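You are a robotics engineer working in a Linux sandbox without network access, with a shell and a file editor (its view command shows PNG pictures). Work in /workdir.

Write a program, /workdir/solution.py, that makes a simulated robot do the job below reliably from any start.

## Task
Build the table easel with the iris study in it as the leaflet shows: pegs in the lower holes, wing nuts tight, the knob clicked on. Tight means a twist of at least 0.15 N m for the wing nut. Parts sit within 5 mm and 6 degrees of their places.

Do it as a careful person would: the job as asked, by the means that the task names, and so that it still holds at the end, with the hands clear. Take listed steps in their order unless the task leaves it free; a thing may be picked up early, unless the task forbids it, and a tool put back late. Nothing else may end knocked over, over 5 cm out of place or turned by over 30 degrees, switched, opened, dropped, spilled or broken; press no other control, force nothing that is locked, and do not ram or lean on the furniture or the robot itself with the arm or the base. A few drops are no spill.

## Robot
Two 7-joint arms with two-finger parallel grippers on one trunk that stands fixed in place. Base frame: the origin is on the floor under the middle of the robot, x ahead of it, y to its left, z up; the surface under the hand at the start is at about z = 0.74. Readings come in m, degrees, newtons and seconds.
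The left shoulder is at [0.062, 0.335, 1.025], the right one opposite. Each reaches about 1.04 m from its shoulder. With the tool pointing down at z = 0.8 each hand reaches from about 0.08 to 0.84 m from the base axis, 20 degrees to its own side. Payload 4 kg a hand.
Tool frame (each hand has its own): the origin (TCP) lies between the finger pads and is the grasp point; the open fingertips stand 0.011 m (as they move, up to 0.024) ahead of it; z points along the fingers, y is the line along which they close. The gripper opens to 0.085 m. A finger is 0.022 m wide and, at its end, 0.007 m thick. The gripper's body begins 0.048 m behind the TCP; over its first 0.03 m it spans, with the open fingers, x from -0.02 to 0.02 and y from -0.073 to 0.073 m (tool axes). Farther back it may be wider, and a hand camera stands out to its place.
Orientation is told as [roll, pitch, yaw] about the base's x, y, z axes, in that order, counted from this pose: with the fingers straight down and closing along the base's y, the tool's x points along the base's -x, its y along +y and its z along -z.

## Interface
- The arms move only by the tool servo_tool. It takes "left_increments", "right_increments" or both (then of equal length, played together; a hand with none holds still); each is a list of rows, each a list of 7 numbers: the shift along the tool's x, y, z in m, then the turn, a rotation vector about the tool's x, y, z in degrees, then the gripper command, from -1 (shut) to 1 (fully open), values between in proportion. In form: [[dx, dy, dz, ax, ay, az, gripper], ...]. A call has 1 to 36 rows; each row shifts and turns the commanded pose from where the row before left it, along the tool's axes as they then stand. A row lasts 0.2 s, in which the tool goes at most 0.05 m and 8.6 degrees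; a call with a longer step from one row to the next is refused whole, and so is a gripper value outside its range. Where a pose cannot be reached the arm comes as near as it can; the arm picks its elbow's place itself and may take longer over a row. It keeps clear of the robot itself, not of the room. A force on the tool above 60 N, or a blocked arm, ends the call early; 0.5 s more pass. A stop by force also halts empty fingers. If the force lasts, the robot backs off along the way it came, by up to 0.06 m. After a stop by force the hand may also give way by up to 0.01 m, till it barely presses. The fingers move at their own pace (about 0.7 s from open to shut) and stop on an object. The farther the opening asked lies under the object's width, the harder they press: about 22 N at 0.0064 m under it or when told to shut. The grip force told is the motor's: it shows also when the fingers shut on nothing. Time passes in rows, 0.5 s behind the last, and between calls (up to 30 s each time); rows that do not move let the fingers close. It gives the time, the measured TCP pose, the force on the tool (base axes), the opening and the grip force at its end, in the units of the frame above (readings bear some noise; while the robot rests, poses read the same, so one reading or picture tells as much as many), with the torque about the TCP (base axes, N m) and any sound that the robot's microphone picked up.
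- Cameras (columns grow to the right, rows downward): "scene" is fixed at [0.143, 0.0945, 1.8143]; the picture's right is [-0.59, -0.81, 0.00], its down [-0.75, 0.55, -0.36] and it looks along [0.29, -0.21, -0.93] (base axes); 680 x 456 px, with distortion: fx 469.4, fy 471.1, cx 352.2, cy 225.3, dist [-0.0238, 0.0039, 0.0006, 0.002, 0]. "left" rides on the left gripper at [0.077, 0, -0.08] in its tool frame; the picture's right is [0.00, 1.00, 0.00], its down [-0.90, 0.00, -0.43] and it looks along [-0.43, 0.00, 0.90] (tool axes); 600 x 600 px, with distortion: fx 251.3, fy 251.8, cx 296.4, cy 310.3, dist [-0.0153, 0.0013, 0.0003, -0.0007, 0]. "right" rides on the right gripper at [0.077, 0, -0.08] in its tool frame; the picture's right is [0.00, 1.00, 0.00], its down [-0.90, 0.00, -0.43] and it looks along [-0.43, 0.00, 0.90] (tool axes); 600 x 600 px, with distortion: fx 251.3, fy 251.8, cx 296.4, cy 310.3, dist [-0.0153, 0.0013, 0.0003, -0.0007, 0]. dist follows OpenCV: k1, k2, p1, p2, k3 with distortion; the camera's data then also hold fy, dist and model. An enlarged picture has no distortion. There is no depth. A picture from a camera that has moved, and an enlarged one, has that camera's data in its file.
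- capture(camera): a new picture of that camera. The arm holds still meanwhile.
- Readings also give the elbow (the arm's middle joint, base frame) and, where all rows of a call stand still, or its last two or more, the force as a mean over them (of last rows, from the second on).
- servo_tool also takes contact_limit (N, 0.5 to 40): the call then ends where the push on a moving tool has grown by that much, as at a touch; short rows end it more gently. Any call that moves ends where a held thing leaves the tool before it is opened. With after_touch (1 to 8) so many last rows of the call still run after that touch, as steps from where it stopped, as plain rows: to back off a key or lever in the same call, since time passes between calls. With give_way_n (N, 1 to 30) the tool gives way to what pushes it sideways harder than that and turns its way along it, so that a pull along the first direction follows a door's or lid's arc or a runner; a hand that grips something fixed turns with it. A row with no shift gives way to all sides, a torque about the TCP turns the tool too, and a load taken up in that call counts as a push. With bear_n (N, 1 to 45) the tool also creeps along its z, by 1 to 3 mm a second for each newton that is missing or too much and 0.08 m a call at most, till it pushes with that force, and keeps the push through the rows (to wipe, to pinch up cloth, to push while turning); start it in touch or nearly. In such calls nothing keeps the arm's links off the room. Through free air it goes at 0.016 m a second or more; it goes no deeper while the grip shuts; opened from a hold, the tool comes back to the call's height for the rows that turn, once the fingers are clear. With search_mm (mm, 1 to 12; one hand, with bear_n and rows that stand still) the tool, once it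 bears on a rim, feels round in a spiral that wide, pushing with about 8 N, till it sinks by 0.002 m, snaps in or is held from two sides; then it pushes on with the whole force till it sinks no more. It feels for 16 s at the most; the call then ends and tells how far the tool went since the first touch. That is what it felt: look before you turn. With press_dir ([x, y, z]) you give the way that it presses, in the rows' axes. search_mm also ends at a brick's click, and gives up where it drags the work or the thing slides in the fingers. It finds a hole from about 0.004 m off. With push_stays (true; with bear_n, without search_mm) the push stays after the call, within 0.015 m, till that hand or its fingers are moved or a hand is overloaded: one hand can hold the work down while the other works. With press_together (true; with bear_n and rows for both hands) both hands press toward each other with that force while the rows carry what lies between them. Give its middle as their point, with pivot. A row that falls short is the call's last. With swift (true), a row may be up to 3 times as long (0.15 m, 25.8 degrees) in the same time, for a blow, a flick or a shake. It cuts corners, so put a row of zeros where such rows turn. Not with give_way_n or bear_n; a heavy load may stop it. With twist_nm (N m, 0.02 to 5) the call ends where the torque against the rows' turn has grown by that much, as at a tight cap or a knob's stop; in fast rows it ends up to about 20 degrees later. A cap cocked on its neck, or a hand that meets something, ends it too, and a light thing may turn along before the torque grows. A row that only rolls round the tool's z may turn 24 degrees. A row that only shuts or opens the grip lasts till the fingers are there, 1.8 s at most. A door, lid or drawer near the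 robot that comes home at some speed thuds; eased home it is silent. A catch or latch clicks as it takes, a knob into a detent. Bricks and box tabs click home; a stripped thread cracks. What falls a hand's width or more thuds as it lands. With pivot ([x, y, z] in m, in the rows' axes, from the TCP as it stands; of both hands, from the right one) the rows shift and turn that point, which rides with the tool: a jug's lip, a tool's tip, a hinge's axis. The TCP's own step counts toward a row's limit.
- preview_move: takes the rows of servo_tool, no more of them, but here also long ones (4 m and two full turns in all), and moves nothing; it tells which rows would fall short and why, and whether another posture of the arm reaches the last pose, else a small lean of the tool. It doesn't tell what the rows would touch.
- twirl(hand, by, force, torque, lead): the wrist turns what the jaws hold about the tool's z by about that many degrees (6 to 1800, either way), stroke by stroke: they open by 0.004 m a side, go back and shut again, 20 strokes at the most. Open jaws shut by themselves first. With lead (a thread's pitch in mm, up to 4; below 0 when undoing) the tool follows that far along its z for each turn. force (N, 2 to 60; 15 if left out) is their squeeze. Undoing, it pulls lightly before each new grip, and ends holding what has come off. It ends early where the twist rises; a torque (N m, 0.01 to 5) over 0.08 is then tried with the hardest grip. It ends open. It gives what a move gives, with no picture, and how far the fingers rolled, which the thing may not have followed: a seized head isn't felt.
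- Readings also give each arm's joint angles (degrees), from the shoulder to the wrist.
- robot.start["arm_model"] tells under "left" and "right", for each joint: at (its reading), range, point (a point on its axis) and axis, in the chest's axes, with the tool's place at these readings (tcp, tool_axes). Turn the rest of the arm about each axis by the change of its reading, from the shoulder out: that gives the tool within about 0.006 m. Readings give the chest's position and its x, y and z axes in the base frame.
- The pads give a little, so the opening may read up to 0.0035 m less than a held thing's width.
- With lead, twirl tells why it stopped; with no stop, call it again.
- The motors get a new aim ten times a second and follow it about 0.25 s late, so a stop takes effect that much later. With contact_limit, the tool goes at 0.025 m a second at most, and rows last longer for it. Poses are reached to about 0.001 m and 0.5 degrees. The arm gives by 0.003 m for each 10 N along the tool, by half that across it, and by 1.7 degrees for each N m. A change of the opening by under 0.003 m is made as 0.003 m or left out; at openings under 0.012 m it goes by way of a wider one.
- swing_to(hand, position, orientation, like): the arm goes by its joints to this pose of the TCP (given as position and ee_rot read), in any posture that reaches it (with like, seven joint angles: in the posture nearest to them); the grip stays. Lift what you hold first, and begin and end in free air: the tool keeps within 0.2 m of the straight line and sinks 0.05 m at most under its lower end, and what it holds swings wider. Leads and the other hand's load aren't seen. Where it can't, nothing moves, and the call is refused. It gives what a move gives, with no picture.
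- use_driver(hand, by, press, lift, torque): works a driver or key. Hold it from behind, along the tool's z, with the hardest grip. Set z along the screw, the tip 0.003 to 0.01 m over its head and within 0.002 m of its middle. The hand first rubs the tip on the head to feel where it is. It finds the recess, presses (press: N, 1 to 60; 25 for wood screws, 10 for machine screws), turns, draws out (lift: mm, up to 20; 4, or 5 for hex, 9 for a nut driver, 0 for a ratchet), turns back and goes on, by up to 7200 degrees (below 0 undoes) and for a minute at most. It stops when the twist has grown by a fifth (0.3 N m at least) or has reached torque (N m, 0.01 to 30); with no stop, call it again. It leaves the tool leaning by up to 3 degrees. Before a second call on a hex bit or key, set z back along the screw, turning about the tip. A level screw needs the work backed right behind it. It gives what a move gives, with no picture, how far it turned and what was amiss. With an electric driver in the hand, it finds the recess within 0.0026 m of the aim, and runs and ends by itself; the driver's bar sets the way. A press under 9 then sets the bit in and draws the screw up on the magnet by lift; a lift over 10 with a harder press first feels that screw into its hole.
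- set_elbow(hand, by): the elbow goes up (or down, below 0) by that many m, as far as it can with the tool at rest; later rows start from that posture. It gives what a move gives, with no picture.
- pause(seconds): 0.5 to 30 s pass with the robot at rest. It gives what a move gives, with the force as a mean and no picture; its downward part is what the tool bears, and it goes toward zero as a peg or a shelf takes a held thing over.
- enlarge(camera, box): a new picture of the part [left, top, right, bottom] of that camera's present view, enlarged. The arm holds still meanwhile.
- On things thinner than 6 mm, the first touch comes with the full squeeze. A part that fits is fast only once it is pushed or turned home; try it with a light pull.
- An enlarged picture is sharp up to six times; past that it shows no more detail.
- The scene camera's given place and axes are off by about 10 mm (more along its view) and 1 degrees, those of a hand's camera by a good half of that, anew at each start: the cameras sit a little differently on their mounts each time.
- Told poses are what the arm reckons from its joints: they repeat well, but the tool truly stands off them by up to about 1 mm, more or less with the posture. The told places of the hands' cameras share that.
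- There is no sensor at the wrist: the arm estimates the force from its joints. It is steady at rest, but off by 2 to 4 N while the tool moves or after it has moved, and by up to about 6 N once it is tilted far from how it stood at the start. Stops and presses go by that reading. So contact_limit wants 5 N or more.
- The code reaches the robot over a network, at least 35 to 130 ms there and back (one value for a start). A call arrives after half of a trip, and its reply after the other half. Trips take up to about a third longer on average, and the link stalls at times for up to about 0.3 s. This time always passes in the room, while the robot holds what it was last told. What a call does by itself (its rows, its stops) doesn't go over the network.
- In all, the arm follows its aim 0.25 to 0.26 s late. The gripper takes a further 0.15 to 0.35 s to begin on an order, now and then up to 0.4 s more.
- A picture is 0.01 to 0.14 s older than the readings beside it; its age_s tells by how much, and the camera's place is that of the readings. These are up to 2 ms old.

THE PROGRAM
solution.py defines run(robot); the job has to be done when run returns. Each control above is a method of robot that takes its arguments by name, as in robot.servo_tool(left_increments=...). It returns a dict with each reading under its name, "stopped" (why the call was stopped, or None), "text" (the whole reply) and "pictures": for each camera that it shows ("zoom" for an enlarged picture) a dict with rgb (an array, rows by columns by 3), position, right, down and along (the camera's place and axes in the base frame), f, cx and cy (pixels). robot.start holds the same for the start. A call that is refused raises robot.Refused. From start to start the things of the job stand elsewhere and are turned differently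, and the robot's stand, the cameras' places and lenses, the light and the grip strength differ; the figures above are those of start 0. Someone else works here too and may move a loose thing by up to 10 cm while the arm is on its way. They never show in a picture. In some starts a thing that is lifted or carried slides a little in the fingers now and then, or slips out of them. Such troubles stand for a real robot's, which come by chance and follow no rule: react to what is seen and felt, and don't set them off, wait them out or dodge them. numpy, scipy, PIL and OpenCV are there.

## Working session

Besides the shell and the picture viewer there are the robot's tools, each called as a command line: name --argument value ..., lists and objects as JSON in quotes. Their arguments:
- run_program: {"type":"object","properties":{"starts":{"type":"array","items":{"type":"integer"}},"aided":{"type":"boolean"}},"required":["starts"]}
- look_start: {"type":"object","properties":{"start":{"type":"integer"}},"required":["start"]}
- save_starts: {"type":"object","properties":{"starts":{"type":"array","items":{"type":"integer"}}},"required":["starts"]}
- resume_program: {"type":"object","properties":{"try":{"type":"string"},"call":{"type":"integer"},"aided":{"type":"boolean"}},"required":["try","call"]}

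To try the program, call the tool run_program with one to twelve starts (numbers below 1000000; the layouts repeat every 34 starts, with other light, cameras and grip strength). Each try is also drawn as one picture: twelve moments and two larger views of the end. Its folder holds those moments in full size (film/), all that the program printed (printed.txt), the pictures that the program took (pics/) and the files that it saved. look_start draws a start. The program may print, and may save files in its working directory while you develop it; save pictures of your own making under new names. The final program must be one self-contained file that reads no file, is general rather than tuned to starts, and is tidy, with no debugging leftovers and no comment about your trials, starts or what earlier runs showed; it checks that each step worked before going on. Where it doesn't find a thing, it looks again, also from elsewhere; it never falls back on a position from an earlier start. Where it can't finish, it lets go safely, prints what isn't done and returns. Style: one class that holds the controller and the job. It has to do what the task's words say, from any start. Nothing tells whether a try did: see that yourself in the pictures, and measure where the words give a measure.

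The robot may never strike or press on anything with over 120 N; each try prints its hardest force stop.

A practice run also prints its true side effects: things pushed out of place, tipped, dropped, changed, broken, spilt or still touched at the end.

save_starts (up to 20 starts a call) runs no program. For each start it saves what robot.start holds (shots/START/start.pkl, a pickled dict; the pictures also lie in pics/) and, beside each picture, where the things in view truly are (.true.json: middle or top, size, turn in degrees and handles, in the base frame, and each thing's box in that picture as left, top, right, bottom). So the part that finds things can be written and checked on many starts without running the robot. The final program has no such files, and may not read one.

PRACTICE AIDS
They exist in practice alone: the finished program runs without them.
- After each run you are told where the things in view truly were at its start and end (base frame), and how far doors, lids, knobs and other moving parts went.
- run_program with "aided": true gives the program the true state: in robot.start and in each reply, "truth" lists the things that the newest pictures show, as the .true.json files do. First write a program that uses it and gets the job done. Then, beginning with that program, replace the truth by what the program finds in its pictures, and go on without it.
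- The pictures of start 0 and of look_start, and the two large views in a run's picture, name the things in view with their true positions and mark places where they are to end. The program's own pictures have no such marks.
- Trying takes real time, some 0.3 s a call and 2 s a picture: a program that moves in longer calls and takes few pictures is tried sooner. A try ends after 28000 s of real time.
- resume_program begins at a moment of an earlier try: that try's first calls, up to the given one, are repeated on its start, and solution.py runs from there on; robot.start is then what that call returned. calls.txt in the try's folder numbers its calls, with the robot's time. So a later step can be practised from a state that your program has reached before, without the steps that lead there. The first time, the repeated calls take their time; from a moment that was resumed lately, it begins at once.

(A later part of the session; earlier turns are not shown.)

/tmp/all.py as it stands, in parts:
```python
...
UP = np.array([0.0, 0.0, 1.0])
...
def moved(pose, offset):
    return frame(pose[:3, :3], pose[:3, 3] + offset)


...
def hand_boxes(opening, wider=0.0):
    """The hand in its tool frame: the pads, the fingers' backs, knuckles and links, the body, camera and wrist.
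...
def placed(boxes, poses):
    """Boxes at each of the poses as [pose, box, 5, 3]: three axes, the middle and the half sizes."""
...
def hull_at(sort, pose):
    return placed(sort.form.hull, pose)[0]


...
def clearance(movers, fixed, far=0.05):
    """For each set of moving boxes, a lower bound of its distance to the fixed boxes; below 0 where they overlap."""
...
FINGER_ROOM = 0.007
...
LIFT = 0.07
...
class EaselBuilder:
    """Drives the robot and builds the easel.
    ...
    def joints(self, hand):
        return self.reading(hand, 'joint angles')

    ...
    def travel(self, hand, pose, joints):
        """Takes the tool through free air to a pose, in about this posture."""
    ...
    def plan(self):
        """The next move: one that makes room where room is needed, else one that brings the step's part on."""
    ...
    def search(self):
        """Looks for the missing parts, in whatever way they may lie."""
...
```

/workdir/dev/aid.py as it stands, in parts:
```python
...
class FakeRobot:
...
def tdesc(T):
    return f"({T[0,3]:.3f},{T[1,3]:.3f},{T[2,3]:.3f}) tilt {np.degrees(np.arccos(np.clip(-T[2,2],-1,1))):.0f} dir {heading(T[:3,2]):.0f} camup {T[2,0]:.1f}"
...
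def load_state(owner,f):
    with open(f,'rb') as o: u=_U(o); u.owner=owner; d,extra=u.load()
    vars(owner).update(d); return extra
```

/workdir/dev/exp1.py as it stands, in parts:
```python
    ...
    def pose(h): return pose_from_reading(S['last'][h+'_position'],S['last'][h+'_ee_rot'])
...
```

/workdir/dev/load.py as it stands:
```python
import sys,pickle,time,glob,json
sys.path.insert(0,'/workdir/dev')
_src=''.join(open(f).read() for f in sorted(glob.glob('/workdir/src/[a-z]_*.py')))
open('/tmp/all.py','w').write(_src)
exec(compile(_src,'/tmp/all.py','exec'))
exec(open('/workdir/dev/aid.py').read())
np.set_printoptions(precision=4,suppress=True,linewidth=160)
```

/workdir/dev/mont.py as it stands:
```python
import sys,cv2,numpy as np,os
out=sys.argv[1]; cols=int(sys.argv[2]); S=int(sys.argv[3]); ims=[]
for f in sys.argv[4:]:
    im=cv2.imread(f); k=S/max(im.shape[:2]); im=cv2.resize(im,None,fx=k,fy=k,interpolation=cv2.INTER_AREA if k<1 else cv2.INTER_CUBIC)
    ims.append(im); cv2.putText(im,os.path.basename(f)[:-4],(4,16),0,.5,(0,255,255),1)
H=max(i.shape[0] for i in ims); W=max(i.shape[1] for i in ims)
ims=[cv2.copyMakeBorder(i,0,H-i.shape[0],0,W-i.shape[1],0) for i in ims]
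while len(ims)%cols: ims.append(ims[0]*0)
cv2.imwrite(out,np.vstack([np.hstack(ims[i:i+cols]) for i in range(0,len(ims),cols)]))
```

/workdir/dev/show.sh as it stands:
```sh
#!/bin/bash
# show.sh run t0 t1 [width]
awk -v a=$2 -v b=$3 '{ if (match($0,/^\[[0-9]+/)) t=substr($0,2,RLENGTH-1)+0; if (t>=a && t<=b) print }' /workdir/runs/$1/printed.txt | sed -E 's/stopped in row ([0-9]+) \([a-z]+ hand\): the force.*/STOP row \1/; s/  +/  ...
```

View /tmp/m.jpg

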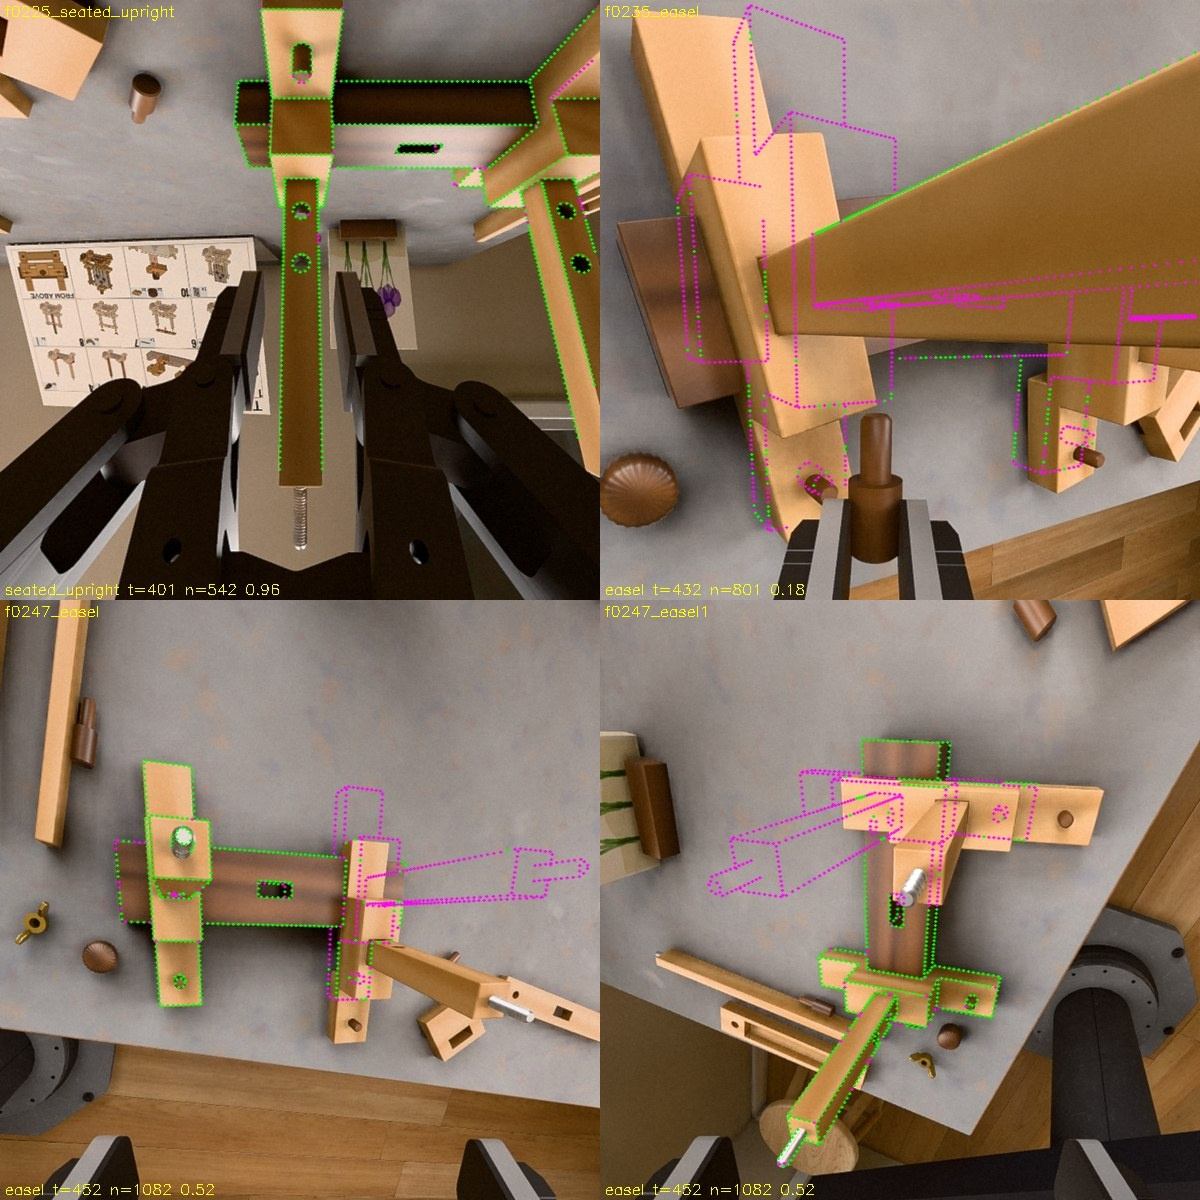

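```bash
cd /workdir; ls runs/044_start11/pics | grep png | sort -n | awk -F_ '$1>215 && $1<245' | tr '\n' ' '; cat src/o_plan.py
```

```text
218_zoom.png 221_zoom.png 222_zoom.png 228_zoom.png 234_zoom.png 237_zoom.png 238_zoom.png 
    # ------------------------------------------------------------ choosing grasps

    def obstacles(self, without=None):
        return np.concatenate([*self.fixtures.values()] + [hull_at(part.sort, part.pose) for part in self.parts
                                                           if part is not without and part.pose is not None])

    def standing(self, number):
        """The obstacles that cannot be cleared away when the step of this number is due."""
        boxes = [*self.fixtures.values()] + [hull_at(KINDS[step.name], self.site @ step.seat) for step in LEAFLET[:number]]
        study = self.parts[STUDY]
        return np.concatenate(boxes + ([hull_at(study.sort, study.pose)] if number < STUDY and study.pose is not None else []))

    def options(self, hand, sort, poses, index, fixed, leads=()):
        """Which of the grasps the hand can have on a part at the pose beside each, and at what cost.

        Without leads, the part goes straight up from the table and so does the empty hand. With them,
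        it passes these offsets, and the empty hand may also draw back along the fingers.
        """
        grasps, arm = grasps_of(sort), hand.arm
        tools = poses @ grasps.tool[index]
        on_table, leads = not len(leads), np.array(leads if len(leads) else [LIFT * UP])
        wrists = tools[:, :3, 3] - tools[:, :3, 2] * arm.lengths[2] - arm.shoulder
        far = np.maximum(np.linalg.norm(wrists, axis=1), np.linalg.norm(wrists + leads[-1], axis=1))
        which = np.nonzero((tools[:, 2, 2] < 0.3) & (far < 0.729))[0]
        boxes = placed(grasps.boxes[index[which]], tools[which])
        fine = (lowest(boxes[:, :4]) > self.height + FLOOR_ROOM) & (lowest(boxes[:, 4:]) > self.height + 0.004)
        which, boxes = which[fine], boxes[fine]

        def gaps(boxes, offsets, against, far):
            moving = boxes.copy()
            moving[:, :, 3] += np.reshape(offsets, (-1, 1, 3))
            return clearance(moving, against, far)

        gap = np.full(len(which), 0.006)
        corners_of_way = np.vstack([np.zeros(3), leads])
        for a, b in zip(corners_of_way, leads):
            for offset in np.linspace(a, b, int(np.linalg.norm(b - a) / 0.022) + 2):
                gap = np.minimum(gap, gaps(boxes, offset, fixed, 0.006))
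                which, boxes, gap = which[gap > 0.0008], boxes[gap > 0.0008], gap[gap > 0.0008]
        own = placed(grasps.boxes[index[which]], grasps.tool[index[which]])
        exits = np.full((len(which), 3), np.nan)
        for way in ([UP * np.ones((len(which), 1))] if on_table else [UP * np.ones((len(which), 1)), -tools[which, :3, 2]]):
            free = np.ones(len(which), bool)
            for length in np.array([0.2, 0.5, 1.0]) * LIFT:
                in_part = np.einsum('nji,nj->ni', poses[which, :3, :3], way * length)
                needed = 0.006 if length == LIFT else -0.0003
                free &= gaps(own, in_part, placed(sort.form.body, np.eye(4))[0], 0.007) > needed
                if not on_table:
                    free &= gaps(boxes, way * length, fixed, 0.002) > 0.0008
            exits[free] = way[free] * LIFT
        fine = np.isfinite(exits[:, 0])
        which, gap, exits = which[fine], gap[fine], exits[fine]
        joints = postures(arm, tools[which])
        cost, ends = strain(arm, joints), []
        for offset in [leads[-1]] + [exits] * (not on_table):
            there = tools[which]
            there[:, :3, 3] += offset
            ends.append(postures(arm, there))
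            cost = np.where(np.abs(ends[-1] - joints).max(2) < 70, np.maximum(cost, strain(arm, ends[-1])), np.inf)
        best = np.argsort(cost, 1)[:, :8]
        cost = np.take_along_axis(cost, best, 1)
        cost += ((1 - gap / 0.006) ** 2 * 1.5 + 0.5 * (1 + tools[which, 2, 2]))[:, None]
        fine = np.isfinite(cost[:, 0])
        return Record(hand=hand, which=which[fine], index=index[which][fine], pose=poses[which][fine], exit=exits[fine],
                      cost=cost[fine], joints=np.take_along_axis(ends[0], best[..., None], 1)[fine])

    def all_options(self, hand, sort, poses, index, fixed, leads=()):
        """The options for each of the grasps at each of the poses."""
        poses = np.reshape(poses, (-1, 4, 4))
        return self.options(hand, sort, np.repeat(poses, len(index), 0), np.tile(index, len(poses)), fixed, leads)

    def picks(self, part, fixed):
        """For each hand, the options for taking a part from where it lies; those like a grasp that failed cost more."""
        grasps = grasps_of(part.sort)
        found = [self.all_options(hand, part.sort, part.pose, np.arange(len(grasps.cost)), fixed) for hand in self.hands]
        for picks, (hand, tool) in itertools.product(found, part.shunned):
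            unlike = (grasps.tool[picks.index] - tool)[:, :3] / (0.5, 0.5, 0.5, 0.025)
            picks.cost += (3 if hand is picks.hand else 1) * np.exp(-(unlike ** 2).sum((1, 2)))[:, None]
        return found

    def cheapest(self, part, picks, places, fixed, extra=None):
        """The best move that takes a part by one of the picks and sets it down by one of the places."""
        hand, grasps = picks.hand, grasps_of(part.sort)
        row = np.full(len(grasps.cost), -1)
        row[picks.index] = np.arange(len(picks.index))
        k = np.nonzero(row[places.index] >= 0)[0]
        base = grasps.cost[places.index[k]] + (0 if extra is None else extra[k])
        order = np.argsort(base + places.cost[k, 0] + picks.cost[row[places.index[k]], 0])[:400]
        k, base = k[order], base[order]
        i = row[places.index[k]]
        a, b = np.nan_to_num(picks.joints[i][:, :, None]), np.nan_to_num(places.joints[k][:, None])
        cost = base[:, None, None] + picks.cost[i][:, :, None] + places.cost[k][:, None]
        cost = cost + np.abs(a - b).max(3) / 150 + 2 * (a[..., 5] * b[..., 5] < 0)
        cost += np.abs(a - self.joints(hand)).max(3) / 400
        for flat in np.argsort(cost, None)[:60]:
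            n, p, q = np.unravel_index(flat, cost.shape)
            links = link_boxes(hand.arm, [a[n, p, 0], b[n, 0, q]])[:, 1:]
            if np.isfinite(cost[n, p, q]) and clearance(links, fixed).min() > 0.03 and lowest(links).min() > self.height + 0.03:
                grasp = picks.index[i[n]]
                return Record(part=part, hand=hand, tool=grasps.tool[grasp], width=grasps.width[grasp], pick=a[n, p, 0],
                              place=b[n, 0, q], goal=places.pose[k[n]], exit=places.exit[k[n]], cost=cost[n, p, q],
                              step=None, lean=np.eye(4))
        return None

    @staticmethod
    def varied(sort, index, costs, *rests):
        """Some of the cheapest grasps, all unlike, that suit the part lying in each of these ways."""
        grasps = grasps_of(sort)
        index = index[np.argsort(grasps.cost[index] + costs)]
        for rest in rests:
            tools = rest @ grasps.tool[index]
            index = index[(lowest(placed(grasps.boxes[index], tools)) > FLOOR_ROOM) & (tools[:, 2, 2] < -0.1)]
        keys = np.round(np.hstack([grasps.tool[index, :3, 2] * 9, grasps.tool[index, :3, 1] * 9,
                                   grasps.tool[index, :3, 3] / 0.05]))
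        return index[np.sort(np.unique(keys, axis=0, return_index=True)[1])][:24]

    def seatings(self, hand, step, fixed, index=None):
        """The options for setting a step's part in its seat in the easel."""
        sort, grasps = KINDS[step.name], grasps_of(KINDS[step.name])
        index = np.arange(len(grasps.cost)) if index is None else index
        index = index[grasps.cost[index] < WEAK]
        if step.name == 'nut':
            index = index[grasps.width[index] < 0.02]
        if step.name == 'knob':
            index = index[grasps.tool[index, 2, 2] < -0.85][:400]
        for point in step.sights:
            tools = grasps.tool[index]
            seen = apply(inverse(CAMERA), np.einsum('nji,nj->ni', tools[:, :3, :3], point - tools[:, :3, 3]))
            beside = np.linalg.norm((tools @ CAMERA)[:, :2, 3], axis=1) > 0.045
            index = index[(seen[:, 1] < 0.58 * seen[:, 2]) & (seen[:, 1] > -seen[:, 2]) & beside]
        turns = np.array([turn('z', a) for a in range(0, 360, 15)]) if step.name == 'nut' else sort.alike
        return self.all_options(hand, sort, self.site @ step.seat @ turns, index, fixed, step.leads @ self.site[:3, :3].T)

    def spots(self, part, rest, fixed):
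        """For one free spot on the table after another, the poses that the part may be laid in there."""
        xy = np.stack(np.meshgrid(np.arange(0.24, 0.9, 0.02), np.arange(-0.6, 0.5, 0.02)), -1).reshape(-1, 2)
        points = np.column_stack([xy, np.full(len(xy), self.height + 0.004)])
        fixed = np.concatenate([fixed, self.reserved] + [each.room for each in self.loose() if each is not part])
        dots = placed(np.zeros((1, 3, 2)), np.array([shift(*p) for p in points]))
        room = np.minimum(clearance(dots, fixed, 0.07), self.within(points) - 0.03)
        cost = np.linalg.norm(xy - HANDY, axis=1) / 0.1 - room / 0.025 + np.where(room > 0.025, 0, np.inf)
        while np.isfinite(cost.min()):
            spot = xy[cost.argmin()]
            cost[np.linalg.norm(xy - spot, axis=1) < 0.03] = np.inf
            poses = np.array([shift(*spot, self.height) @ turn('z', yaw) @ rest for yaw in range(0, 360, 20)])
            gap = clearance(placed(part.sort.form.hull, poses), fixed, 0.03)
            edge = np.array([self.within(apply(pose, corners(part.sort.form.bounds))).min() for pose in poses])
            fine = (gap > 0.016) & (edge > 0.015)
            if fine.any():
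                yield poses[fine], (0.03 - gap[fine]) / 0.02

    def within(self, points):
        """How far points lie inside the table's edges."""
        local = apply(inverse(self.table.pose), points)
        return np.min([local[..., 0], self.table.depth - local[..., 0], -local[..., 1]], 0)

    def direct_move(self, part, step, picks, fixed):
        """The best move that takes a part straight to its seat."""
        moves = [self.cheapest(part, pick, self.seatings(pick.hand, step, fixed, pick.index), fixed) for pick in picks]
        move = min(filter(None, moves), key=lambda move: move.cost, default=None)
        if move:
            move.step, move.turn = step, rigid(inverse(self.site @ step.seat) @ move.goal)
        return move

    def next_move(self, part, step):
        """The move that seats a part or, if there is no good one, lays it down so that there will be one."""
        fixed = self.obstacles(part)
        picks = self.picks(part, fixed)
        direct = self.direct_move(part, step, picks, fixed)
        if step.name == 'study' or direct and direct.cost < 6 + 3 * part.layings:
            return direct
        staged = self.staging(part, step, picks, fixed, fixed)
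        return direct if direct and (not staged or staged.cost + 1 > direct.cost) else staged

    def clearing(self, part):
        """The move that lays a part aside for later."""
        fixed, number = self.obstacles(part), self.last_use(part)
        later = np.concatenate([fixed, self.standing(number)])
        return None if number == STUDY else self.staging(part, LEAFLET[number], self.picks(part, fixed), fixed, later)

    @staticmethod
    def last_use(part):
        return max(number for number, step in enumerate(LEAFLET) if step.name == part.name)

    def staging(self, part, step, picks, fixed, later):
        """The best move to a spot on the table from which the part gets on to its seat, among the later obstacles."""
        sort, grasps = part.sort, grasps_of(part.sort)
        every = np.arange(len(grasps.cost))
        seatings = [self.seatings(hand, step, later, every) for hand in self.hands]
        layings = sorted(sort.layings, key=lambda laying: -round(3 * laying[0][2, :3] @ step.seat[2, :3]))
        for rank, (rest, lean) in enumerate(layings):
            firsts = [(pick, self.varied(sort, pick.index, pick.cost[:, 0], rest @ lean)) for pick in picks]
            seconds = []
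            for seating in seatings:
                costs = np.full(len(every), np.inf)
                np.minimum.at(costs, seating.index, grasps.cost[seating.index] + seating.cost[:, 0])
                seconds.append((seating.hand, self.varied(sort, seating.index, seating.cost[:, 0], rest), costs))
            if rank and not any(len(index) for _, index, _ in seconds):
                seconds = [(hand, self.varied(sort, every, 0, rest, layings[0][0]), grasps.cost + 3) for hand in self.hands]
            firsts, seconds = ([entry for entry in entries if len(entry[1])] for entries in (firsts, seconds))
            best, found = None, 0
            for poses, crowding in itertools.islice(self.spots(part, rest, later), 30) if firsts and seconds else ():
                then = np.full(len(poses), np.inf)
                for hand, index, costs in seconds:
                    again = self.all_options(hand, sort, poses, index, later)
                    np.minimum.at(then, again.which // len(index), costs[again.index] + again.cost[:, 0])
                fine = np.isfinite(then)
                for pick, index in firsts if fine.any() else ():
                    places = self.all_options(pick.hand, sort, poses[fine] @ lean, index, fixed)
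                    move = self.cheapest(part, pick, places, fixed, (then + crowding)[fine][places.which // len(index)])
                    if move:
                        found += 1
                        best = move if best is None or move.cost < best.cost else best
                if best and best.cost < 4 + 0.5 * found:
                    break
            if best:
                best.lean = lean
                return best
        return None

    def pick_cost(self, sort, pose, fixed):
        """What it would cost to take a part that lies so among these obstacles."""
        grasps, least = grasps_of(sort), np.inf
        for picks in (self.all_options(hand, sort, pose, np.arange(len(grasps.cost)), fixed) for hand in self.hands):
            cost = grasps.cost[picks.index, None] + picks.cost
            best = np.unravel_index(np.argsort(cost, None)[:200], cost.shape)
            links = link_boxes(picks.hand.arm, np.nan_to_num(picks.joints[best]))[:, 1:]
            least = min(least, cost[best][clearance(links, fixed) > 0.04].min(initial=np.inf))
        return least

    def is_hemmed_in(self, part):
        """Whether a loose part lies where the easel is to stand, or so that it would be hard to take later."""
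        key = np.round(np.array([part.pose, self.site]) / 0.01).tobytes()
        if part.hemmed[0] != key:
            gap = clearance(hull_at(part.sort, part.pose)[None], placed(EASEL_ROOM, self.site)[0])[0]
            now, later = (self.pick_cost(part.sort, part.pose, self.standing(n)) for n in (0, self.last_use(part)))
            part.hemmed = key, gap < 0.006 or later > max(now + 0.8, 3.5)
        return part.hemmed[1]

    def making_room(self, part, attempt, depth=1):
        """The move that clears away a loose part without which the attempt would find a move for this one."""
        others = [each for each in self.loose() if each is not part and each.name != 'study' and each.layings < 4]
        others.sort(key=lambda each: np.linalg.norm(self.centre(each) - self.centre(part)))
        homes = [each.pose for each in others]
        for absent in [[each] for each in others] + [others]:
            for each in absent:
                each.pose = None
            move = attempt()
            for each, home in zip(others, homes):
                each.pose = home
            if move:
                hands = placed(hand_boxes(move.width, FINGER_ROOM), np.array([part.pose, move.goal]) @ move.tool)
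                part.room = np.concatenate([*hands, grown(hull_at(part.sort, move.goal), 0.02)])
                for each in absent:
                    if len(absent) == 1 or clearance(hull_at(each.sort, each.pose)[None], part.room)[0] < 0.005:
                        move = self.clearing(each) or depth and self.making_room(each, lambda: self.clearing(each), 0)
                        if move:
                            return move
        return None

    def shoving(self, part):
        """The move that pushes a part along the table with the shut fingertips, toward where it is easier to take."""
        fixed, shut, best = self.obstacles(part), hand_boxes(0.0), None
        tools = np.array([turn('z', yaw) @ turn('y', lean) @ turn('z', roll) @ frame(FINGERS_DOWN) for yaw, lean, roll
                          in itertools.product(range(0, 360, 15), (0, 15, 30, 40, 55), range(0, 360, 90))])
        tools[:, :2, 3] = self.centre(part)[:2] - tools[:, :2, 2] * fingertip(0.0)
        tools[:, 2, 3] = self.height + 0.002 - lowest(placed(shut, tools))
        tools = tools[lowest(placed(shut[:4], tools)) < self.height + 0.004]
        for yaw in range(0, 360, 20):
            along, starts, ahead = turn('z', yaw)[:3, 0], tools.copy(), {}
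            for length in (0.03, 0.06, 0.09, 0.12):
                slide = np.array([moved(part.pose, along * (length + more)) for more in (-0.01, 0, 0.012)])
                if (clearance(placed(part.sort.form.hull, slide), fixed).min() < 0.006
                        or self.within(apply(slide[-1], corners(part.sort.form.bounds))).min() < 0.04):
                    break
                ahead[length] = self.pick_cost(part.sort, slide[1], fixed)
            for _ in range(60 if ahead else 0):
                starts[clearance(placed(shut, starts), hull_at(part.sort, part.pose)) < 0.005, :3, 3] -= 0.003 * along
            for length in ahead:
                then = min(cost + 60 * (far - length) + 10 * far for far, cost in ahead.items() if far >= length)
                offsets = [LIFT * UP, 0.03 * UP, *np.outer(np.linspace(0, length, 6), along)]
                ways = np.array([shift(*offset) @ starts for offset in offsets])
                ways = ways[:, np.min([clearance(placed(shut, poses), fixed, 0.01) for poses in ways], 0) > 0.005]
                for hand in self.hands if ways.size else ():
                    first, *others = (postures(hand.arm, ways[k]) for k in (0, 2, -1))
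                    cost = np.max([strain(hand.arm, q) + 99 * ~(np.abs(q - first).max(2) < 60) for q in (first, *others)], 0)
                    cost += (then + 3 * np.maximum(-ways[0, :, :3, 2] @ along, 0) + ways[0, :, 2, 2])[:, None]
                    i, k = np.unravel_index(cost.argmin(), cost.shape)
                    if cost[i, k] < (best.cost if best else 50):
                        best = Record(part=part, hand=hand, way=ways[[0, 2, -1], i], pick=first[i, k], tool=None,
                                      goal=moved(part.pose, length * along), cost=cost[i, k])
        return best

    def plan(self):
        """The next move: one that makes room where room is needed, else one that brings the step's part on."""
        step = LEAFLET[self.done]
        hemmed = sorted(filter(self.is_hemmed_in, self.loose()), key=lambda part: part.name != step.name)
        own = [part for part in hemmed[:1] if part.name == step.name]
        move = first_of(self.clearing(part) for part in hemmed[len(own):] if part.layings < 3)
        if move:
            return move
        twins = [part for part in self.loose() if part.name == step.name]
        moves = [move for move in (self.next_move(part, step) for part in twins) if move]
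        if moves:
            return min(moves, key=lambda move: move.cost + 2 * (move.step is None) - 9 * any(move.part is p for p in own))
        move = (first_of(self.making_room(part, lambda: self.next_move(part, step)) for part in twins)
                or first_of(self.shoving(part) for part in twins + hemmed if part.shoves < 5 and part.name != 'study'))
        if move is None:
            for part in twins:
                self.disbelieve(part)
            raise Trouble(f'there is no way to bring the {step.name} to its seat')
        return move

    # ------------------------------------------------------------ choosing the site

    def from_above(self, point, headings, fixed, opening, rolls=(-180, 180)):
        """The best hand, pose and posture for having the fingertips straight down on a point; None if there is none."""
        poses = np.array([shift(*point) @ turn('z', yaw) @ frame(FINGERS_DOWN) @ shift(0, 0, -fingertip(0.01))
                          for yaw in headings])
        blocked = clearance(placed(hand_boxes(opening)[2:], poses), fixed) < 0.002
        best = Record(cost=np.inf)
        for hand in self.hands:
            joints = postures(hand.arm, shift(0, 0, 0.025) @ poses)
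            cost = strain(hand.arm, joints) + np.abs(np.nan_to_num(joints) - self.joints(hand)).max(2) / 200
            roll = joints[..., 6] * hand.arm.signs[6]
            cost[blocked[:, None] | (roll < rolls[0]) | (roll > rolls[1])] = np.inf
            i, k = np.unravel_index(cost.argmin(), cost.shape)
            if cost[i, k] < best.cost:
                best = Record(cost=cost[i, k], hand=hand, pose=poses[i], joints=joints[i, k])
        return best if np.isfinite(best.cost) else None

    def rehearse(self, budget):
        """What building at the site would cost, as far as the budget goes, and the boxes that the hands would need."""
        total, zones = 0.0, [placed(EASEL_ROOM, self.site)[0]]
        for number in (15, 10, 11, STUDY, 8, 5, 6, 12, 7, 14, 9, 3, 4, 1, 2):
            step, fixed = LEAFLET[number], self.standing(number)
            grasps, part = grasps_of(KINDS[step.name]), self.parts[number]
            if number == STUDY and part.pose is not None:
                move = self.direct_move(part, step, self.picks(part, fixed), fixed)
                total += 0.3 * move.cost if move else 30
                continue
            good = np.nonzero(grasps.cost < 1.6)[0]
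            seatings = [self.seatings(hand, step, fixed, good[::1 + len(good) // 1300 * 2]) for hand in self.hands]
            costs = np.concatenate([grasps.cost[each.index] + each.cost[:, 0] for each in seatings])
            total += 0.3 * np.sort(costs)[:6].mean() if len(costs) else 30
            if len(costs):
                index, pose = (np.concatenate([getattr(each, field) for each in seatings])[costs.argmin()]
                               for field in ('index', 'pose'))
                zones.append(placed(grasps.boxes[index], pose @ grasps.tool[index])[0])
            if not part.fast:
                point = apply(self.site, (step.seat[0, 3], 0, KNOB_TOP if step.name == 'knob' else PADDLE_HEIGHT))
                stand = self.from_above(point, range(0, 360, 45), fixed, CLEAR_OF_WINGS)
                total += 0.5 * stand.cost if stand else 30
            if total > budget:
                break
        zones = np.concatenate(zones)
        return total, zones[lowest(zones[:, None]) < self.height + 0.06]

    def sites(self):
        """Yields the places where the easel might stand, each with the cost of getting the sole there and making room."""
        sole = self.parts[0]
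        others = [hull_at(part.sort, part.pose) for part in self.loose() if part is not sole]

        def in_the_way(poses):
            return sum(clearance(placed(EASEL_ROOM, poses), boxes, 0.01) < 0.006 for boxes in others)

        for pose in sole.pose @ sole.sort.alike if sole.pose[2, 2] > 0.9 else ():
            room = clearance(placed(EASEL_ROOM, pose), self.standing(0))[0]
            if room > 0.012:
                yield pose, 0.8 * in_the_way(pose)[0] + 2 * (room < 0.025)
        poses = np.array([shift(x, y, self.height) @ turn('z', yaw) for x in np.arange(0.36, 0.64, 0.025)
                          for y in np.arange(-0.45, 0.25, 0.025) for yaw in range(-180, 1, 15)])
        poses = poses[[self.within(apply(pose, corners(block(214, (-88, 78), 0)))).min() > 0.03 for pose in poses]]
        room = clearance(placed(EASEL_ROOM, poses), self.standing(0), 0.12)
        effort = 2.5 + 0.8 * in_the_way(poses)
        promise = effort + np.linalg.norm(poses[:, :2, 3] - HANDY, axis=1) / 0.12 - room / 0.05 - poses[:, 0, 1]
        promise[room < 0.03] = np.inf
        for _ in range(8):
            if np.isfinite(promise.min()):
                best = promise.argmin()
                yield poses[best], effort[best]
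                promise[np.abs((poses - poses[best]) / (0.6, 0.6, 0.6, 0.06)).max((1, 2)) < 1] = np.inf

    def choose_site(self):
        """Settles where the easel will stand: where the sole lies, unless another place is worth the work."""
        best = Record(cost=np.inf)
        for self.site, effort in self.sites():
            cost, zones = self.rehearse(best.cost - effort)
            if cost + effort < best.cost:
                best = Record(cost=cost + effort, site=self.site, zones=zones)
        self.site, self.reserved, sole = best.site, best.zones, self.parts[0]
        if min(np.abs(self.site - pose).max() for pose in sole.pose @ sole.sort.alike) < 1e-6:
            sole.pose, self.done = self.site, 1
```

```bash
cd /workdir; cat runs/044_start11/pics/222_zoom.json | head -c 400; echo; ls runs/044_start11/pics | grep -E "^(22[0-9]|23[0-4])"; sed -n 226,236p runs/044_start11/calls.txt; python3 - <<'E'
import json,glob
for f in sorted(glob.glob('/workdir/runs/044_start11/pics/2[0-3]*_zoom.json')):
    d=json.load(open(f)); print(f[-14:],{k:d[k] for k in d if k in('camera','time_s','position','of')})
E
```

```text
{"position": [0.6993, -0.5199, 2.0827], "right": [0.9971, -0.0766, 0.0], "down": [-0.071, -0.9239, -0.3759], "along": [0.0288, 0.3748, -0.9267], "f": 1019.1, "cx": 372.2, "cy": 201.5, "age_s": 0.113}
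221_zoom.json
221_zoom.png
222_zoom.json
222_zoom.png
228_zoom.json
228_zoom.png
234_zoom.json
234_zoom.png
226 410.2 s servo_tool
227 420.0 s swing_to
228 420.1 s enlarge
229 420.4 s enlarge
230 422.3 s servo_tool
231 424.1 s servo_tool
232 425.3 s servo_tool
233 426.9 s servo_tool
234 431.6 s servo_tool
235 431.7 s enlarge
236 437.2 s servo_tool
/205_zoom.json {'position': [0.3929, -0.0404, 0.9019]}
/207_zoom.json {'position': [0.394, -0.042, 0.8841]}
/209_zoom.json {'position': [0.3947, -0.0425, 0.8854]}
/215_zoom.json {'position': [0.3947, -0.0425, 0.8386]}
/218_zoom.json {'position': [0.3591, -0.0773, 0.888]}
/221_zoom.json {'position': [0.6393, 0.2559, 0.9364]}
/222_zoom.json {'position': [0.6993, -0.5199, 2.0827]}
/228_zoom.json {'position': [0.7168, -0.1049, 0.9362]}
/234_zoom.json {'position': [0.7162, -0.106, 0.9339]}
/237_zoom.json {'position': [0.6904, -0.0341, 0.9475]}
/238_zoom.json {'position': [0.6993, -0.5199, 2.0827]}
```

```bash
cd /workdir; cat > dev/picmap.py <<'E'
import sys,glob,re
run=sys.argv[1]; lo,hi=int(sys.argv[2]),int(sys.argv[3])
calls=[l.split() for l in open(f'/workdir/runs/{run}/calls.txt') if l[0].isdigit()]
shots=[c for c in calls if c[3] in('enlarge','capture')]
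pics=sorted((f for f in glob.glob(f'/workdir/runs/{run}/pics/*.png') if not f.split('/')[-1].startswith('000_')),key=lambda f:int(re.search(r'pics/(\d+)',f)[1]))
print(len(shots),len(pics),file=sys.stderr)
for c,p in zip(shots,pics):
    if lo<=int(c[0])<=hi: print(p,end=' '); print(c,p[-14:],file=sys.stderr)
E
python3 dev/picmap.py 044_start11 222 236; head -5 runs/044_start11/calls.txt; ls runs/044_start11/pics | head -12
```

```text
/workdir/runs/044_start11/pics/254_zoom.png /workdir/runs/044_start11/pics/257_zoom.png /workdir/runs/044_start11/pics/261_zoom.png /workdir/runs/044_start11/pics/262_zoom.png /workdir/runs/044_start11/pics/268_zoom.png 1 2.7 s servo_tool
2 5.9 s servo_tool
3 6.0 s capture
4 6.5 s enlarge
5 6.6 s enlarge
000_left.json
000_left.png
000_right.json
000_right.png
000_scene.json
000_scene.png
004_scene.json
004_scene.png
005_zoom.json
005_zoom.png
006_zoom.json
006_zoom.png516 516
['222', '397.4', 's', 'enlarge'] s/254_zoom.png
['225', '400.7', 's', 'enlarge'] s/257_zoom.png
['228', '420.1', 's', 'enlarge'] s/261_zoom.png
['229', '420.4', 's', 'enlarge'] s/262_zoom.png
['235', '431.7', 's', 'enlarge'] s/268_zoom.png
```

```bash
cd /workdir; python3 dev/mont.py /tmp/m.jpg 2 680 runs/044_start11/pics/262_zoom.png runs/044_start11/pics/261_zoom.png; cat > /tmp/a.py <<'E'
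exec(open('/workdir/dev/load.py').read())
b=EaselBuilder(FakeRobot(11)); load_state(b,'/workdir/runs/044_start11/state225.pkl')
h=b.hands[1]; print(h.aim, b.joints(h)); print('site',b.site)
up=b.parts[4]
print('clear now',clearance(placed(hand_boxes(h.opening),h.aim),hull_at(up.sort,up.pose)))
m=b.plan(); print(m.part.name,m.hand.name,m.pick)
class R:
    class Refused(Exception): pass
b.robot=R()
def rt(hand,poses):
    print('run_through',len(poses))
    for p in poses: print('  ',tdesc(p),clearance(placed(hand_boxes(hand.opening),p),hull_at(up.sort,up.pose),.1)*1e3)
def sw(hand,pose,j): print('swing',tdesc(pose),j); raise SystemExit
b.run_through=rt; b.swing=sw
h.opening=min(h.opening,m.width+FINGER_ROOM)
b.travel(h,moved(m.part.pose@m.tool,LIFT*UP),m.pick)
E
python3 /tmp/a.py
```

```text
[[-0.5067 -0.6992  0.5043  0.536 ]
 [-0.4924  0.7149  0.4964 -0.0979]
 [-0.7076  0.0032 -0.7066  0.8725]
 [ 0.      0.      0.      1.    ]] [   6.5   31.7   -9.5  127.7 -136.7   25.1  -15.2]
site [[ 0.7033  0.7109  0.0013  0.5338]
 [-0.7109  0.7032  0.0025 -0.    ]
 [ 0.0009 -0.0026  1.      0.7399]
 [ 0.      0.      0.      1.    ]]
clear now [0.0355]
peg right [  8.868   43.11   -20.      88.8948  27.0337  37.6348 -29.9425]
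run_through 36
   (0.519,-0.084,0.872) tilt 43 dir 50 camup -0.7 [38.3371]
   (0.508,-0.076,0.881) tilt 41 dir 54 camup -0.7 [39.905]
   (0.506,-0.073,0.900) tilt 41 dir 55 camup -0.6 [39.631]
   (0.511,-0.075,0.927) tilt 41 dir 54 camup -0.7 [37.9504]
   (0.522,-0.084,0.963) tilt 43 dir 50 camup -0.7 [40.7664]
   (0.536,-0.098,1.002) tilt 45 dir 45 camup -0.7 [58.1546]
   (0.536,-0.098,1.002) tilt 45 dir 45 camup -0.7 [58.1546]
   (0.559,-0.081,1.023) tilt 50 dir 45 camup -0.8 [52.7249]
   (0.578,-0.063,1.044) tilt 54 dir 46 camup -0.8 [65.5273]
   (0.592,-0.046,1.064) tilt 58 dir 47 camup -0.8 [84.8418]
   (0.601,-0.029,1.082) tilt 61 dir 49 camup -0.8 [100.]
   (0.607,-0.012,1.097) tilt 63 dir 52 camup -0.8 [100.]
   (0.609,0.004,1.109) tilt 65 dir 54 camup -0.7 [100.]
   (0.608,0.018,1.118) tilt 66 dir 57 camup -0.7 [100.]
   (0.605,0.031,1.124) tilt 67 dir 60 camup -0.6 [100.]
   (0.600,0.041,1.125) tilt 66 dir 63 camup -0.5 [100.]
   (0.594,0.049,1.124) tilt 65 dir 66 camup -0.5 [100.]
   (0.588,0.054,1.119) tilt 63 dir 69 camup -0.4 [100.]
   (0.582,0.056,1.111) tilt 60 dir 71 camup -0.3 [100.]
   (0.577,0.054,1.101) tilt 56 dir 73 camup -0.2 [100.]
   (0.574,0.048,1.089) tilt 52 dir 75 camup -0.1 [100.]
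   (0.573,0.038,1.077) tilt 48 dir 76 camup -0.0 [96.4281]
   (0.574,0.024,1.065) tilt 43 dir 76 camup 0.0 [93.2127]
   (0.577,0.007,1.054) tilt 37 dir 74 camup 0.1 [76.5191]
   (0.582,-0.015,1.045) tilt 31 dir 72 camup 0.2 [65.3297]
   (0.590,-0.040,1.039) tilt 26 dir 66 camup 0.2 [55.8439]
   (0.599,-0.067,1.038) tilt 21 dir 56 camup 0.2 [60.4569]
   (0.609,-0.097,1.040) tilt 16 dir 38 camup 0.2 [67.942]
   (0.620,-0.129,1.048) tilt 15 dir 12 camup 0.3 [72.7281]
   (0.620,-0.129,1.048) tilt 15 dir 12 camup 0.3 [72.7281]
   (0.629,-0.129,1.007) tilt 15 dir 10 camup 0.3 [63.9596]
   (0.634,-0.130,0.965) tilt 15 dir 8 camup 0.3 [42.3474]
   (0.634,-0.130,0.922) tilt 15 dir 8 camup 0.3 [13.2416]
   (0.629,-0.130,0.880) tilt 15 dir 9 camup 0.3 [3.8458]
   (0.620,-0.129,0.838) tilt 15 dir 12 camup 0.3 [1.748]
   (0.620,-0.129,0.838) tilt 15 dir 12 camup 0.3 [1.748]
swing (0.620,-0.129,0.838) tilt 15 dir 12 camup 0.3 [  8.868   43.11   -20.      88.8948  27.0337  37.6348 -29.9425]
```

View /tmp/m.jpg

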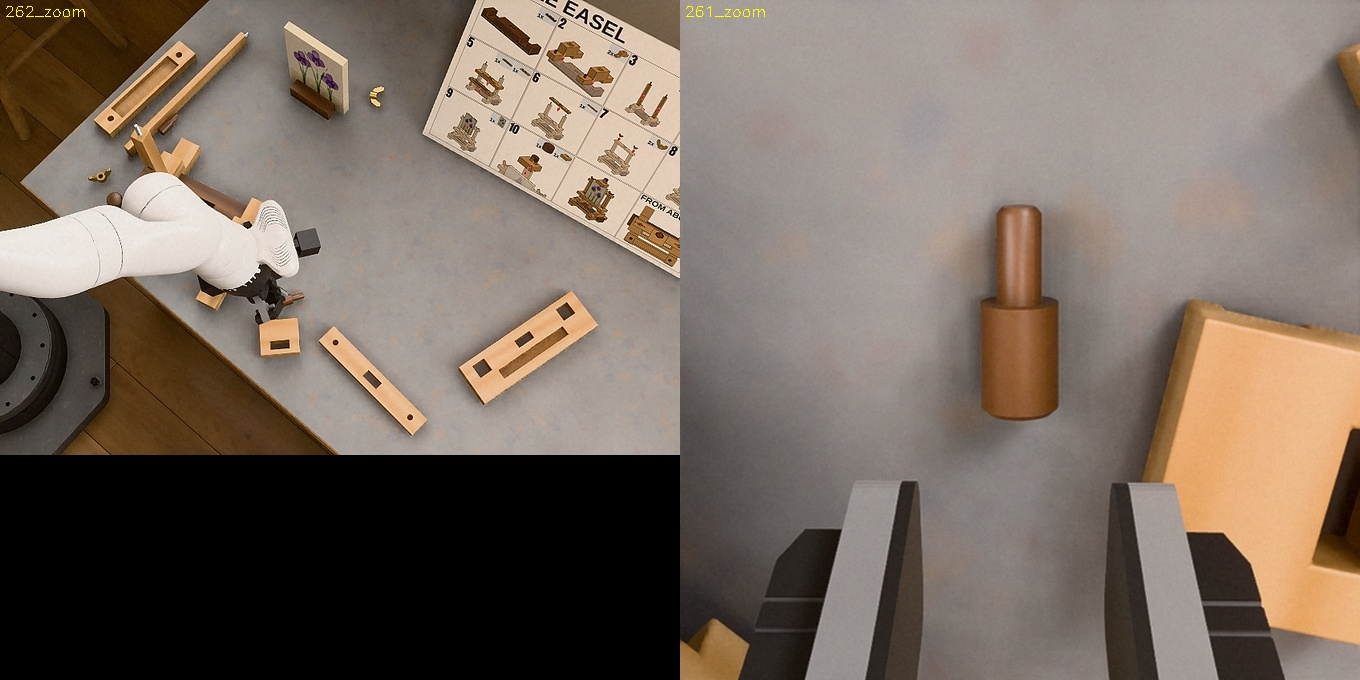

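```bash
cd /workdir; dev/show.sh 044_start3 774 942 | grep -v "swing\|TRUE" | cut -c1-210;  ls runs/044_start3 | grep -E "f0(4[89]|5[0-7])" | tr '\n' ' '
```

```text
[774 #485] easel 753 0.67 [-0.34 0.23 0.58 -1.73]
[774 #485] above nut [85. 0.33] 202.04 [0.01 0.07 -0.01 -69.17] true [1.33 0.73 0.09]
[774 #485] PLAN 11 nut right stage 9.76 w 9 (0.739,0.026,0.771) tilt 30 dir 77 camup 0.5 | (0.703,-0.205,0.771) tilt 30 dir 80 camup 0.5 cpu 0.78
[791 #489] look nut mark 0.89 True share 0.91 scores [35, 9] up [-0. 1. 0.] moved [-1.21 -0.11] 0.49 true [1.66 0.94 -0.5 ]
[796 #492] push pick left 1.51 F [-0.5 0.9 2.2]
[802 #496] hold True 87 0.85 slid [-1.93 -0.01 0.64] [-0.02 -0. 0.06] true [0.81 0.76 1.05]
[807 #501] look nut mark 0.75 True share 0.68 scores [25, -20, 25, 28, 17, -2] up [-0. 1. 0.] moved [-1.77 -0.67] 1.16 true [0.52 0.3 -0.5 ]
[807 #501] PLAN 11 nut right stage 4.67 w 34 (0.681,-0.197,0.762) tilt 60 dir -11 camup 0.9 | (0.553,-0.148,0.766) tilt 30 dir 150 camup -0.5 cpu 0.09
[821 #504] look nut mark 0.83 True share 0.81 scores [21, -15, 34, 27, -16, 6] up [-0. 1. -0.] moved [-0.93 -1.54] 0.39 true [1.45 -2.09 -0.5 ]
[826 #507] push pick left 1.53 F [-1.1 1.1 1.1]
With 11 parts in place: the nut has tipped in the fingers.
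[836 #514] hold True 12 0.58 slid [0.78 0.02 0.49] [0. -0.02 -0. ] true [6.56 -3.15 -5. ]
[839 #516] ['push', 'push'] F [-0.5 2.2 2.7] STOP row 5
[840 #517] ['push', 'push'] F [-1.3 1.9 0.9] STOP row 3
[840 #517] push lay left 11.29 F [-1.3 1.9 0.9]
[843 #520] look nut mark 0.0 False share 0.16 scores [-12, -12, -10, -12, -11, -8] up [-0. 1. -0.] moved [-0.68 -1.24] 2.11 true [18.56 -3.16 2.5 ]
[843 #520] LOSE nut disbelieve
With 11 parts in place: the nut is not where it was.
[843 #521] detect right 0.72 [('nut', [0.714, -0.2, 0.749])] cpu 0.37
[843 #521] PLAN 11 nut right seat 0.89 w 13 (0.714,-0.200,0.767) tilt 0 dir 0 camup 0.0 | (0.540,-0.038,0.975) tilt 0 dir -137 camup -0.0 cpu 0.03
[853 #523] look nut mark 0.68 True share 0.47 scores [5, -12, -25, -19, 5] up [0. 0. 1.] moved [1.1 -2.54] 0.02 true [1.01 -0.17 0.1 ]
[857 #526] ['push', 'push'] F [-1.5 -1.4 2.6] STOP row 6
[858 #527] ['push', 'push'] F [-1. -0.7 2.6] STOP row 2
[858 #527] push pick left 14.65 F [-1. -0.7 2.6]
With 11 parts in place: the fingers met something on their way to the nut.
[862 #529] PLAN 11 nut right seat 1.18 w 13 (0.715,-0.203,0.767) tilt 0 dir 0 camup 0.0 | (0.540,-0.038,0.975) tilt 0 dir -137 camup 0.0 cpu 0.03
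[867 #531] look nut mark 0.67 True share 0.47 scores [5, -15, -20, -15, -18] up [0. 0. 1.] moved [0.71 0.52] 0.01 true [1.31 -0.69 0.1 ]
[871 #534] ['push', 'push'] F [-1.8 -0.1 1. ] STOP row 5
[872 #535] ['push', 'push'] F [-1.3 -1.4 1.4] STOP row 2
[872 #535] push pick left 14.34 F [-1.3 -1.4 1.4]
With 11 parts in place: the fingers met something on their way to the nut.
[875 #537] PLAN 11 nut right seat 3.79 w 13 (0.716,-0.202,0.767) tilt 0 dir 0 camup 0.0 | (0.540,-0.038,0.975) tilt 0 dir -137 camup 0.0 cpu 0.04
[876 #539] look nut mark 0.66 True share 0.47 scores [5, -13, -22, -15, -23] up [0. 0. 1.] moved [0.39 0.35] 0.0 true [0.92 -0.04 0.1 ]
[880 #542] ['push', 'push'] F [-0.4 -0.2 1.9] STOP row 6
[881 #543] ['push', 'push'] F [-0.5 -1.5 1.7] STOP row 3
[881 #543] push pick left 14.45 F [-0.5 -1.5 1.7]
With 11 parts in place: the fingers met something on their way to the nut.
[885 #545] PLAN 11 nut right seat 3.89 w 13 (0.716,-0.202,0.767) tilt 0 dir 0 camup 0.0 | (0.540,-0.038,0.975) tilt 0 dir -137 camup -0.0 cpu 0.02
[890 #547] look nut mark 0.7 True share 0.49 scores [7, -13, -21, -24, -20] up [0. 0. 1.] moved [0.03 -0.39] 0.02 true [0.89 0.35 0.1 ]
[894 #550] ['push', 'push'] F [-1. -0.2 2.6] STOP row 5
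[895 #551] ['push', 'push'] F [-1.3 -0.4 1.2] STOP row 3
[895 #551] push pick left 14.72 F [-1.3 -0.4 1.2]
With 11 parts in place: the fingers met something on their way to the nut.
[899 #553] PLAN 11 nut right stage 3.67 w 34 (0.707,-0.190,0.766) tilt 30 dir -53 camup -0.5 | (0.555,-0.143,0.766) tilt 30 dir 170 camup -0.5 cpu 0.1
[902 #555] look nut mark 0.55 True share 0.34 scores [-6, -6, -6, -23, -26] up [0. 0. 1.] moved [0.87 1.47] 2.69 true [1.02 -1.13 0.1 ]
[910 #560] LOSE nut pick
With 11 parts in place: the nut did not come between the fingers.
[914 #563] detect right 0.72 [] cpu 0.51
[919 #565] detect scene 0.72 [('nut', [0.721, -0.206, 0.749])] cpu 0.61
[919 #565] PLAN 11 nut right stage 3.29 w 34 (0.708,-0.215,0.766) tilt 30 dir 35 camup 0.5 | (0.530,-0.152,0.766) tilt 30 dir 50 camup 0.5 cpu 0.1
[924 #567] look nut mark 0.86 True share 0.87 scores [28] up [0. 0. 1.] moved [-0.69 -0.63] 0.18 true [1.79 -0.28 0.1 ]
[934 #574] hold True 170 0.73 slid [1.52 0.32 -0.16] [-3.18 1.92 -1.79] true [1.97 0.28 -0.28]
[940 #579] look nut mark 0.85 True share 0.8 scores [31] up [0. 0. 1.] moved [-0.64 -0.09] 0.08 true [2.66 0.31 0.1 ]
[940 #579] PLAN 11 nut right seat 0.77 w 13 (0.539,-0.140,0.767) tilt 0 dir 0 camup 0.0 | (0.540,-0.038,0.975) tilt 0 dir -137 camup -0.0 cpu 0.06
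f0485_above_nut.jpg f0485_easel.jpg f0489_look_nut.jpg f0496_hold_nut.jpg f0501_look_nut.jpg f0504_look_nut.jpg f0514_hold_nut.jpg f0520_look_nut.jpg f0523_look_nut.jpg f0531_look_nut.jpg f0539_look_nut.jpg f0547_look_nut.jpg f0555_look_nut.jpg f0567_look_nut.jpg f0574_hold_nut.jpg f0579_look_nut.jpg 
```

```bash
cd /workdir; cd runs/044_start3; python3 ../../dev/mont.py /tmp/m.jpg 4 400 f0496_hold_nut.jpg f0501_look_nut.jpg f0504_look_nut.jpg f0514_hold_nut.jpg f0520_look_nut.jpg f0523_look_nut.jpg f0531_look_nut.jpg f0555_look_nut.jpg ../044_start8/f06{18,21,30,39}_*.jpg 2>&1 | tail -1; ls ../044_start8 | grep -E "f06[0-4]" | tr '\n' ' '
```

```text
AttributeError: 'NoneType' object has no attribute 'shape'
f0601_above_nut.jpg f0601_easel.jpg f0604_look_nut.jpg f0613_hold_nut.jpg f0618_look_nut.jpg f0620_look_nut.jpg f0630_hold_nut.jpg f0636_look_nut.jpg f0639_look_nut.jpg f0648_look_nut.jpg 
```

```bash
cd /workdir; cd runs/044_start3; python3 ../../dev/mont.py /tmp/m.jpg 4 400 f0496_hold_nut.jpg f0501_look_nut.jpg f0504_look_nut.jpg f0514_hold_nut.jpg f0520_look_nut.jpg f0523_look_nut.jpg f0531_look_nut.jpg f0555_look_nut.jpg ../044_start8/f06{18,20,30,39}_*.jpg 2>&1 | tail -1; cd ../..; dev/show.sh 044_start8 1075 1150 | grep -v "swing\|TRUE" | cut -c1-210
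```

```text
[1075 #601] easel 749 0.78 [0.22 -0.47 -0.07 1.33]
[1075 #601] above nut [84. 0.37] 202.17 [0.01 -0.11 0.1 -24.54] true [-0.37 -0.71 0.17]
[1075 #601] PLAN 11 nut right stage 6.21 w 34 (0.429,0.055,0.764) tilt 0 dir -8 camup -0.0 | (0.622,-0.044,0.764) tilt 0 dir -70 camup -0.0 cpu 0.54
[1089 #604] look nut mark 0.89 True share 0.82 scores [45, -10] up [-0. 1. 0.] moved [0.27 0.4 ] 0.58 true [-2.33 0.44 -0.5 ]
[1094 #607] push pick left 1.8 F [1.1 2.4 4. ]
[1095 #608] OFF ['advance', 'advance', 'pick', 'set_jaws'] 3.09 0.26 F [-0.5 0.8 6.7] [20.3 60.3 -49.2 86.4 51.4 57.5 95.7]
[1106 #613] hold True 224 0.78 slid [1.31 -0.2 0.04] [-0.01 0.47 -0.82] true [-2.5 0.41 -0.63]
[1112 #618] look nut mark 0.92 True share 0.87 scores [48, -14] up [0. 1. 0.] moved [-0.35 -0.49] 0.32 true [-2.29 0.55 -0.5 ]
[1112 #618] PLAN 11 nut right stage 3.83 w 34 (0.625,-0.057,0.762) tilt 60 dir 110 camup 0.9 | (0.645,-0.043,0.766) tilt 30 dir 10 camup -0.5 cpu 0.35
[1116 #620] look nut mark 0.92 True share 0.87 scores [35, 35, 35, 29, 50, 12] up [0. 1. -0.] moved [-0.29 3.87] 0.18 true [-1.97 0.7 -0.5 ]
[1120 #623] push pick left 1.5 F [0.4 -0.9 5.2]
With 11 parts in place: the nut has tipped in the fingers.
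[1131 #630] hold True 14 0.5 slid [-0.19 0.01 3.27] [-0. 0.93 0. ] true [-2.91 2.24 -1.56]
[1134 #632] ['push', 'push'] F [2.2 2.2 3.1] STOP row 4
[1135 #633] ['push', 'push'] F [2.9 1.6 2. ] STOP row 3
[1135 #633] push lay left 10.37 F [2.9 1.6 2. ]
[1138 #636] look nut mark 0.0 False share 0.22 scores [-8, -8, -11, -7, -10, -9] up [0. 1. 0.] moved [0.62 0.51] 2.15 true [-7.21 14.02 2.5 ]
[1138 #636] LOSE nut disbelieve
With 11 parts in place: the nut is not where it was.
[1138 #637] detect right 0.72 [('nut', [0.615, -0.027, 0.749])] cpu 0.5
[1138 #637] PLAN 11 nut right seat 0.69 w 13 (0.615,-0.027,0.767) tilt 0 dir 0 camup 0.0 | (0.520,0.046,0.975) tilt 0 dir -138 camup -0.0 cpu 0.05
[1142 #639] look nut mark 0.63 True share 0.46 scores [4, -19, -22, -17, -21] up [-0. 0. 1.] moved [1.34 0.13] 0.05 true [-3.35 1.08 0.1 ]
[1146 #642] ['push', 'push'] F [-0.1 1.4 1. ] STOP row 5
[1148 #643] ['push', 'push'] F [-0.3 0.8 1.7] STOP row 2
[1148 #643] push pick left 16.43 F [-0.3 0.8 1.7]
With 11 parts in place: the fingers met something on their way to the nut.
```

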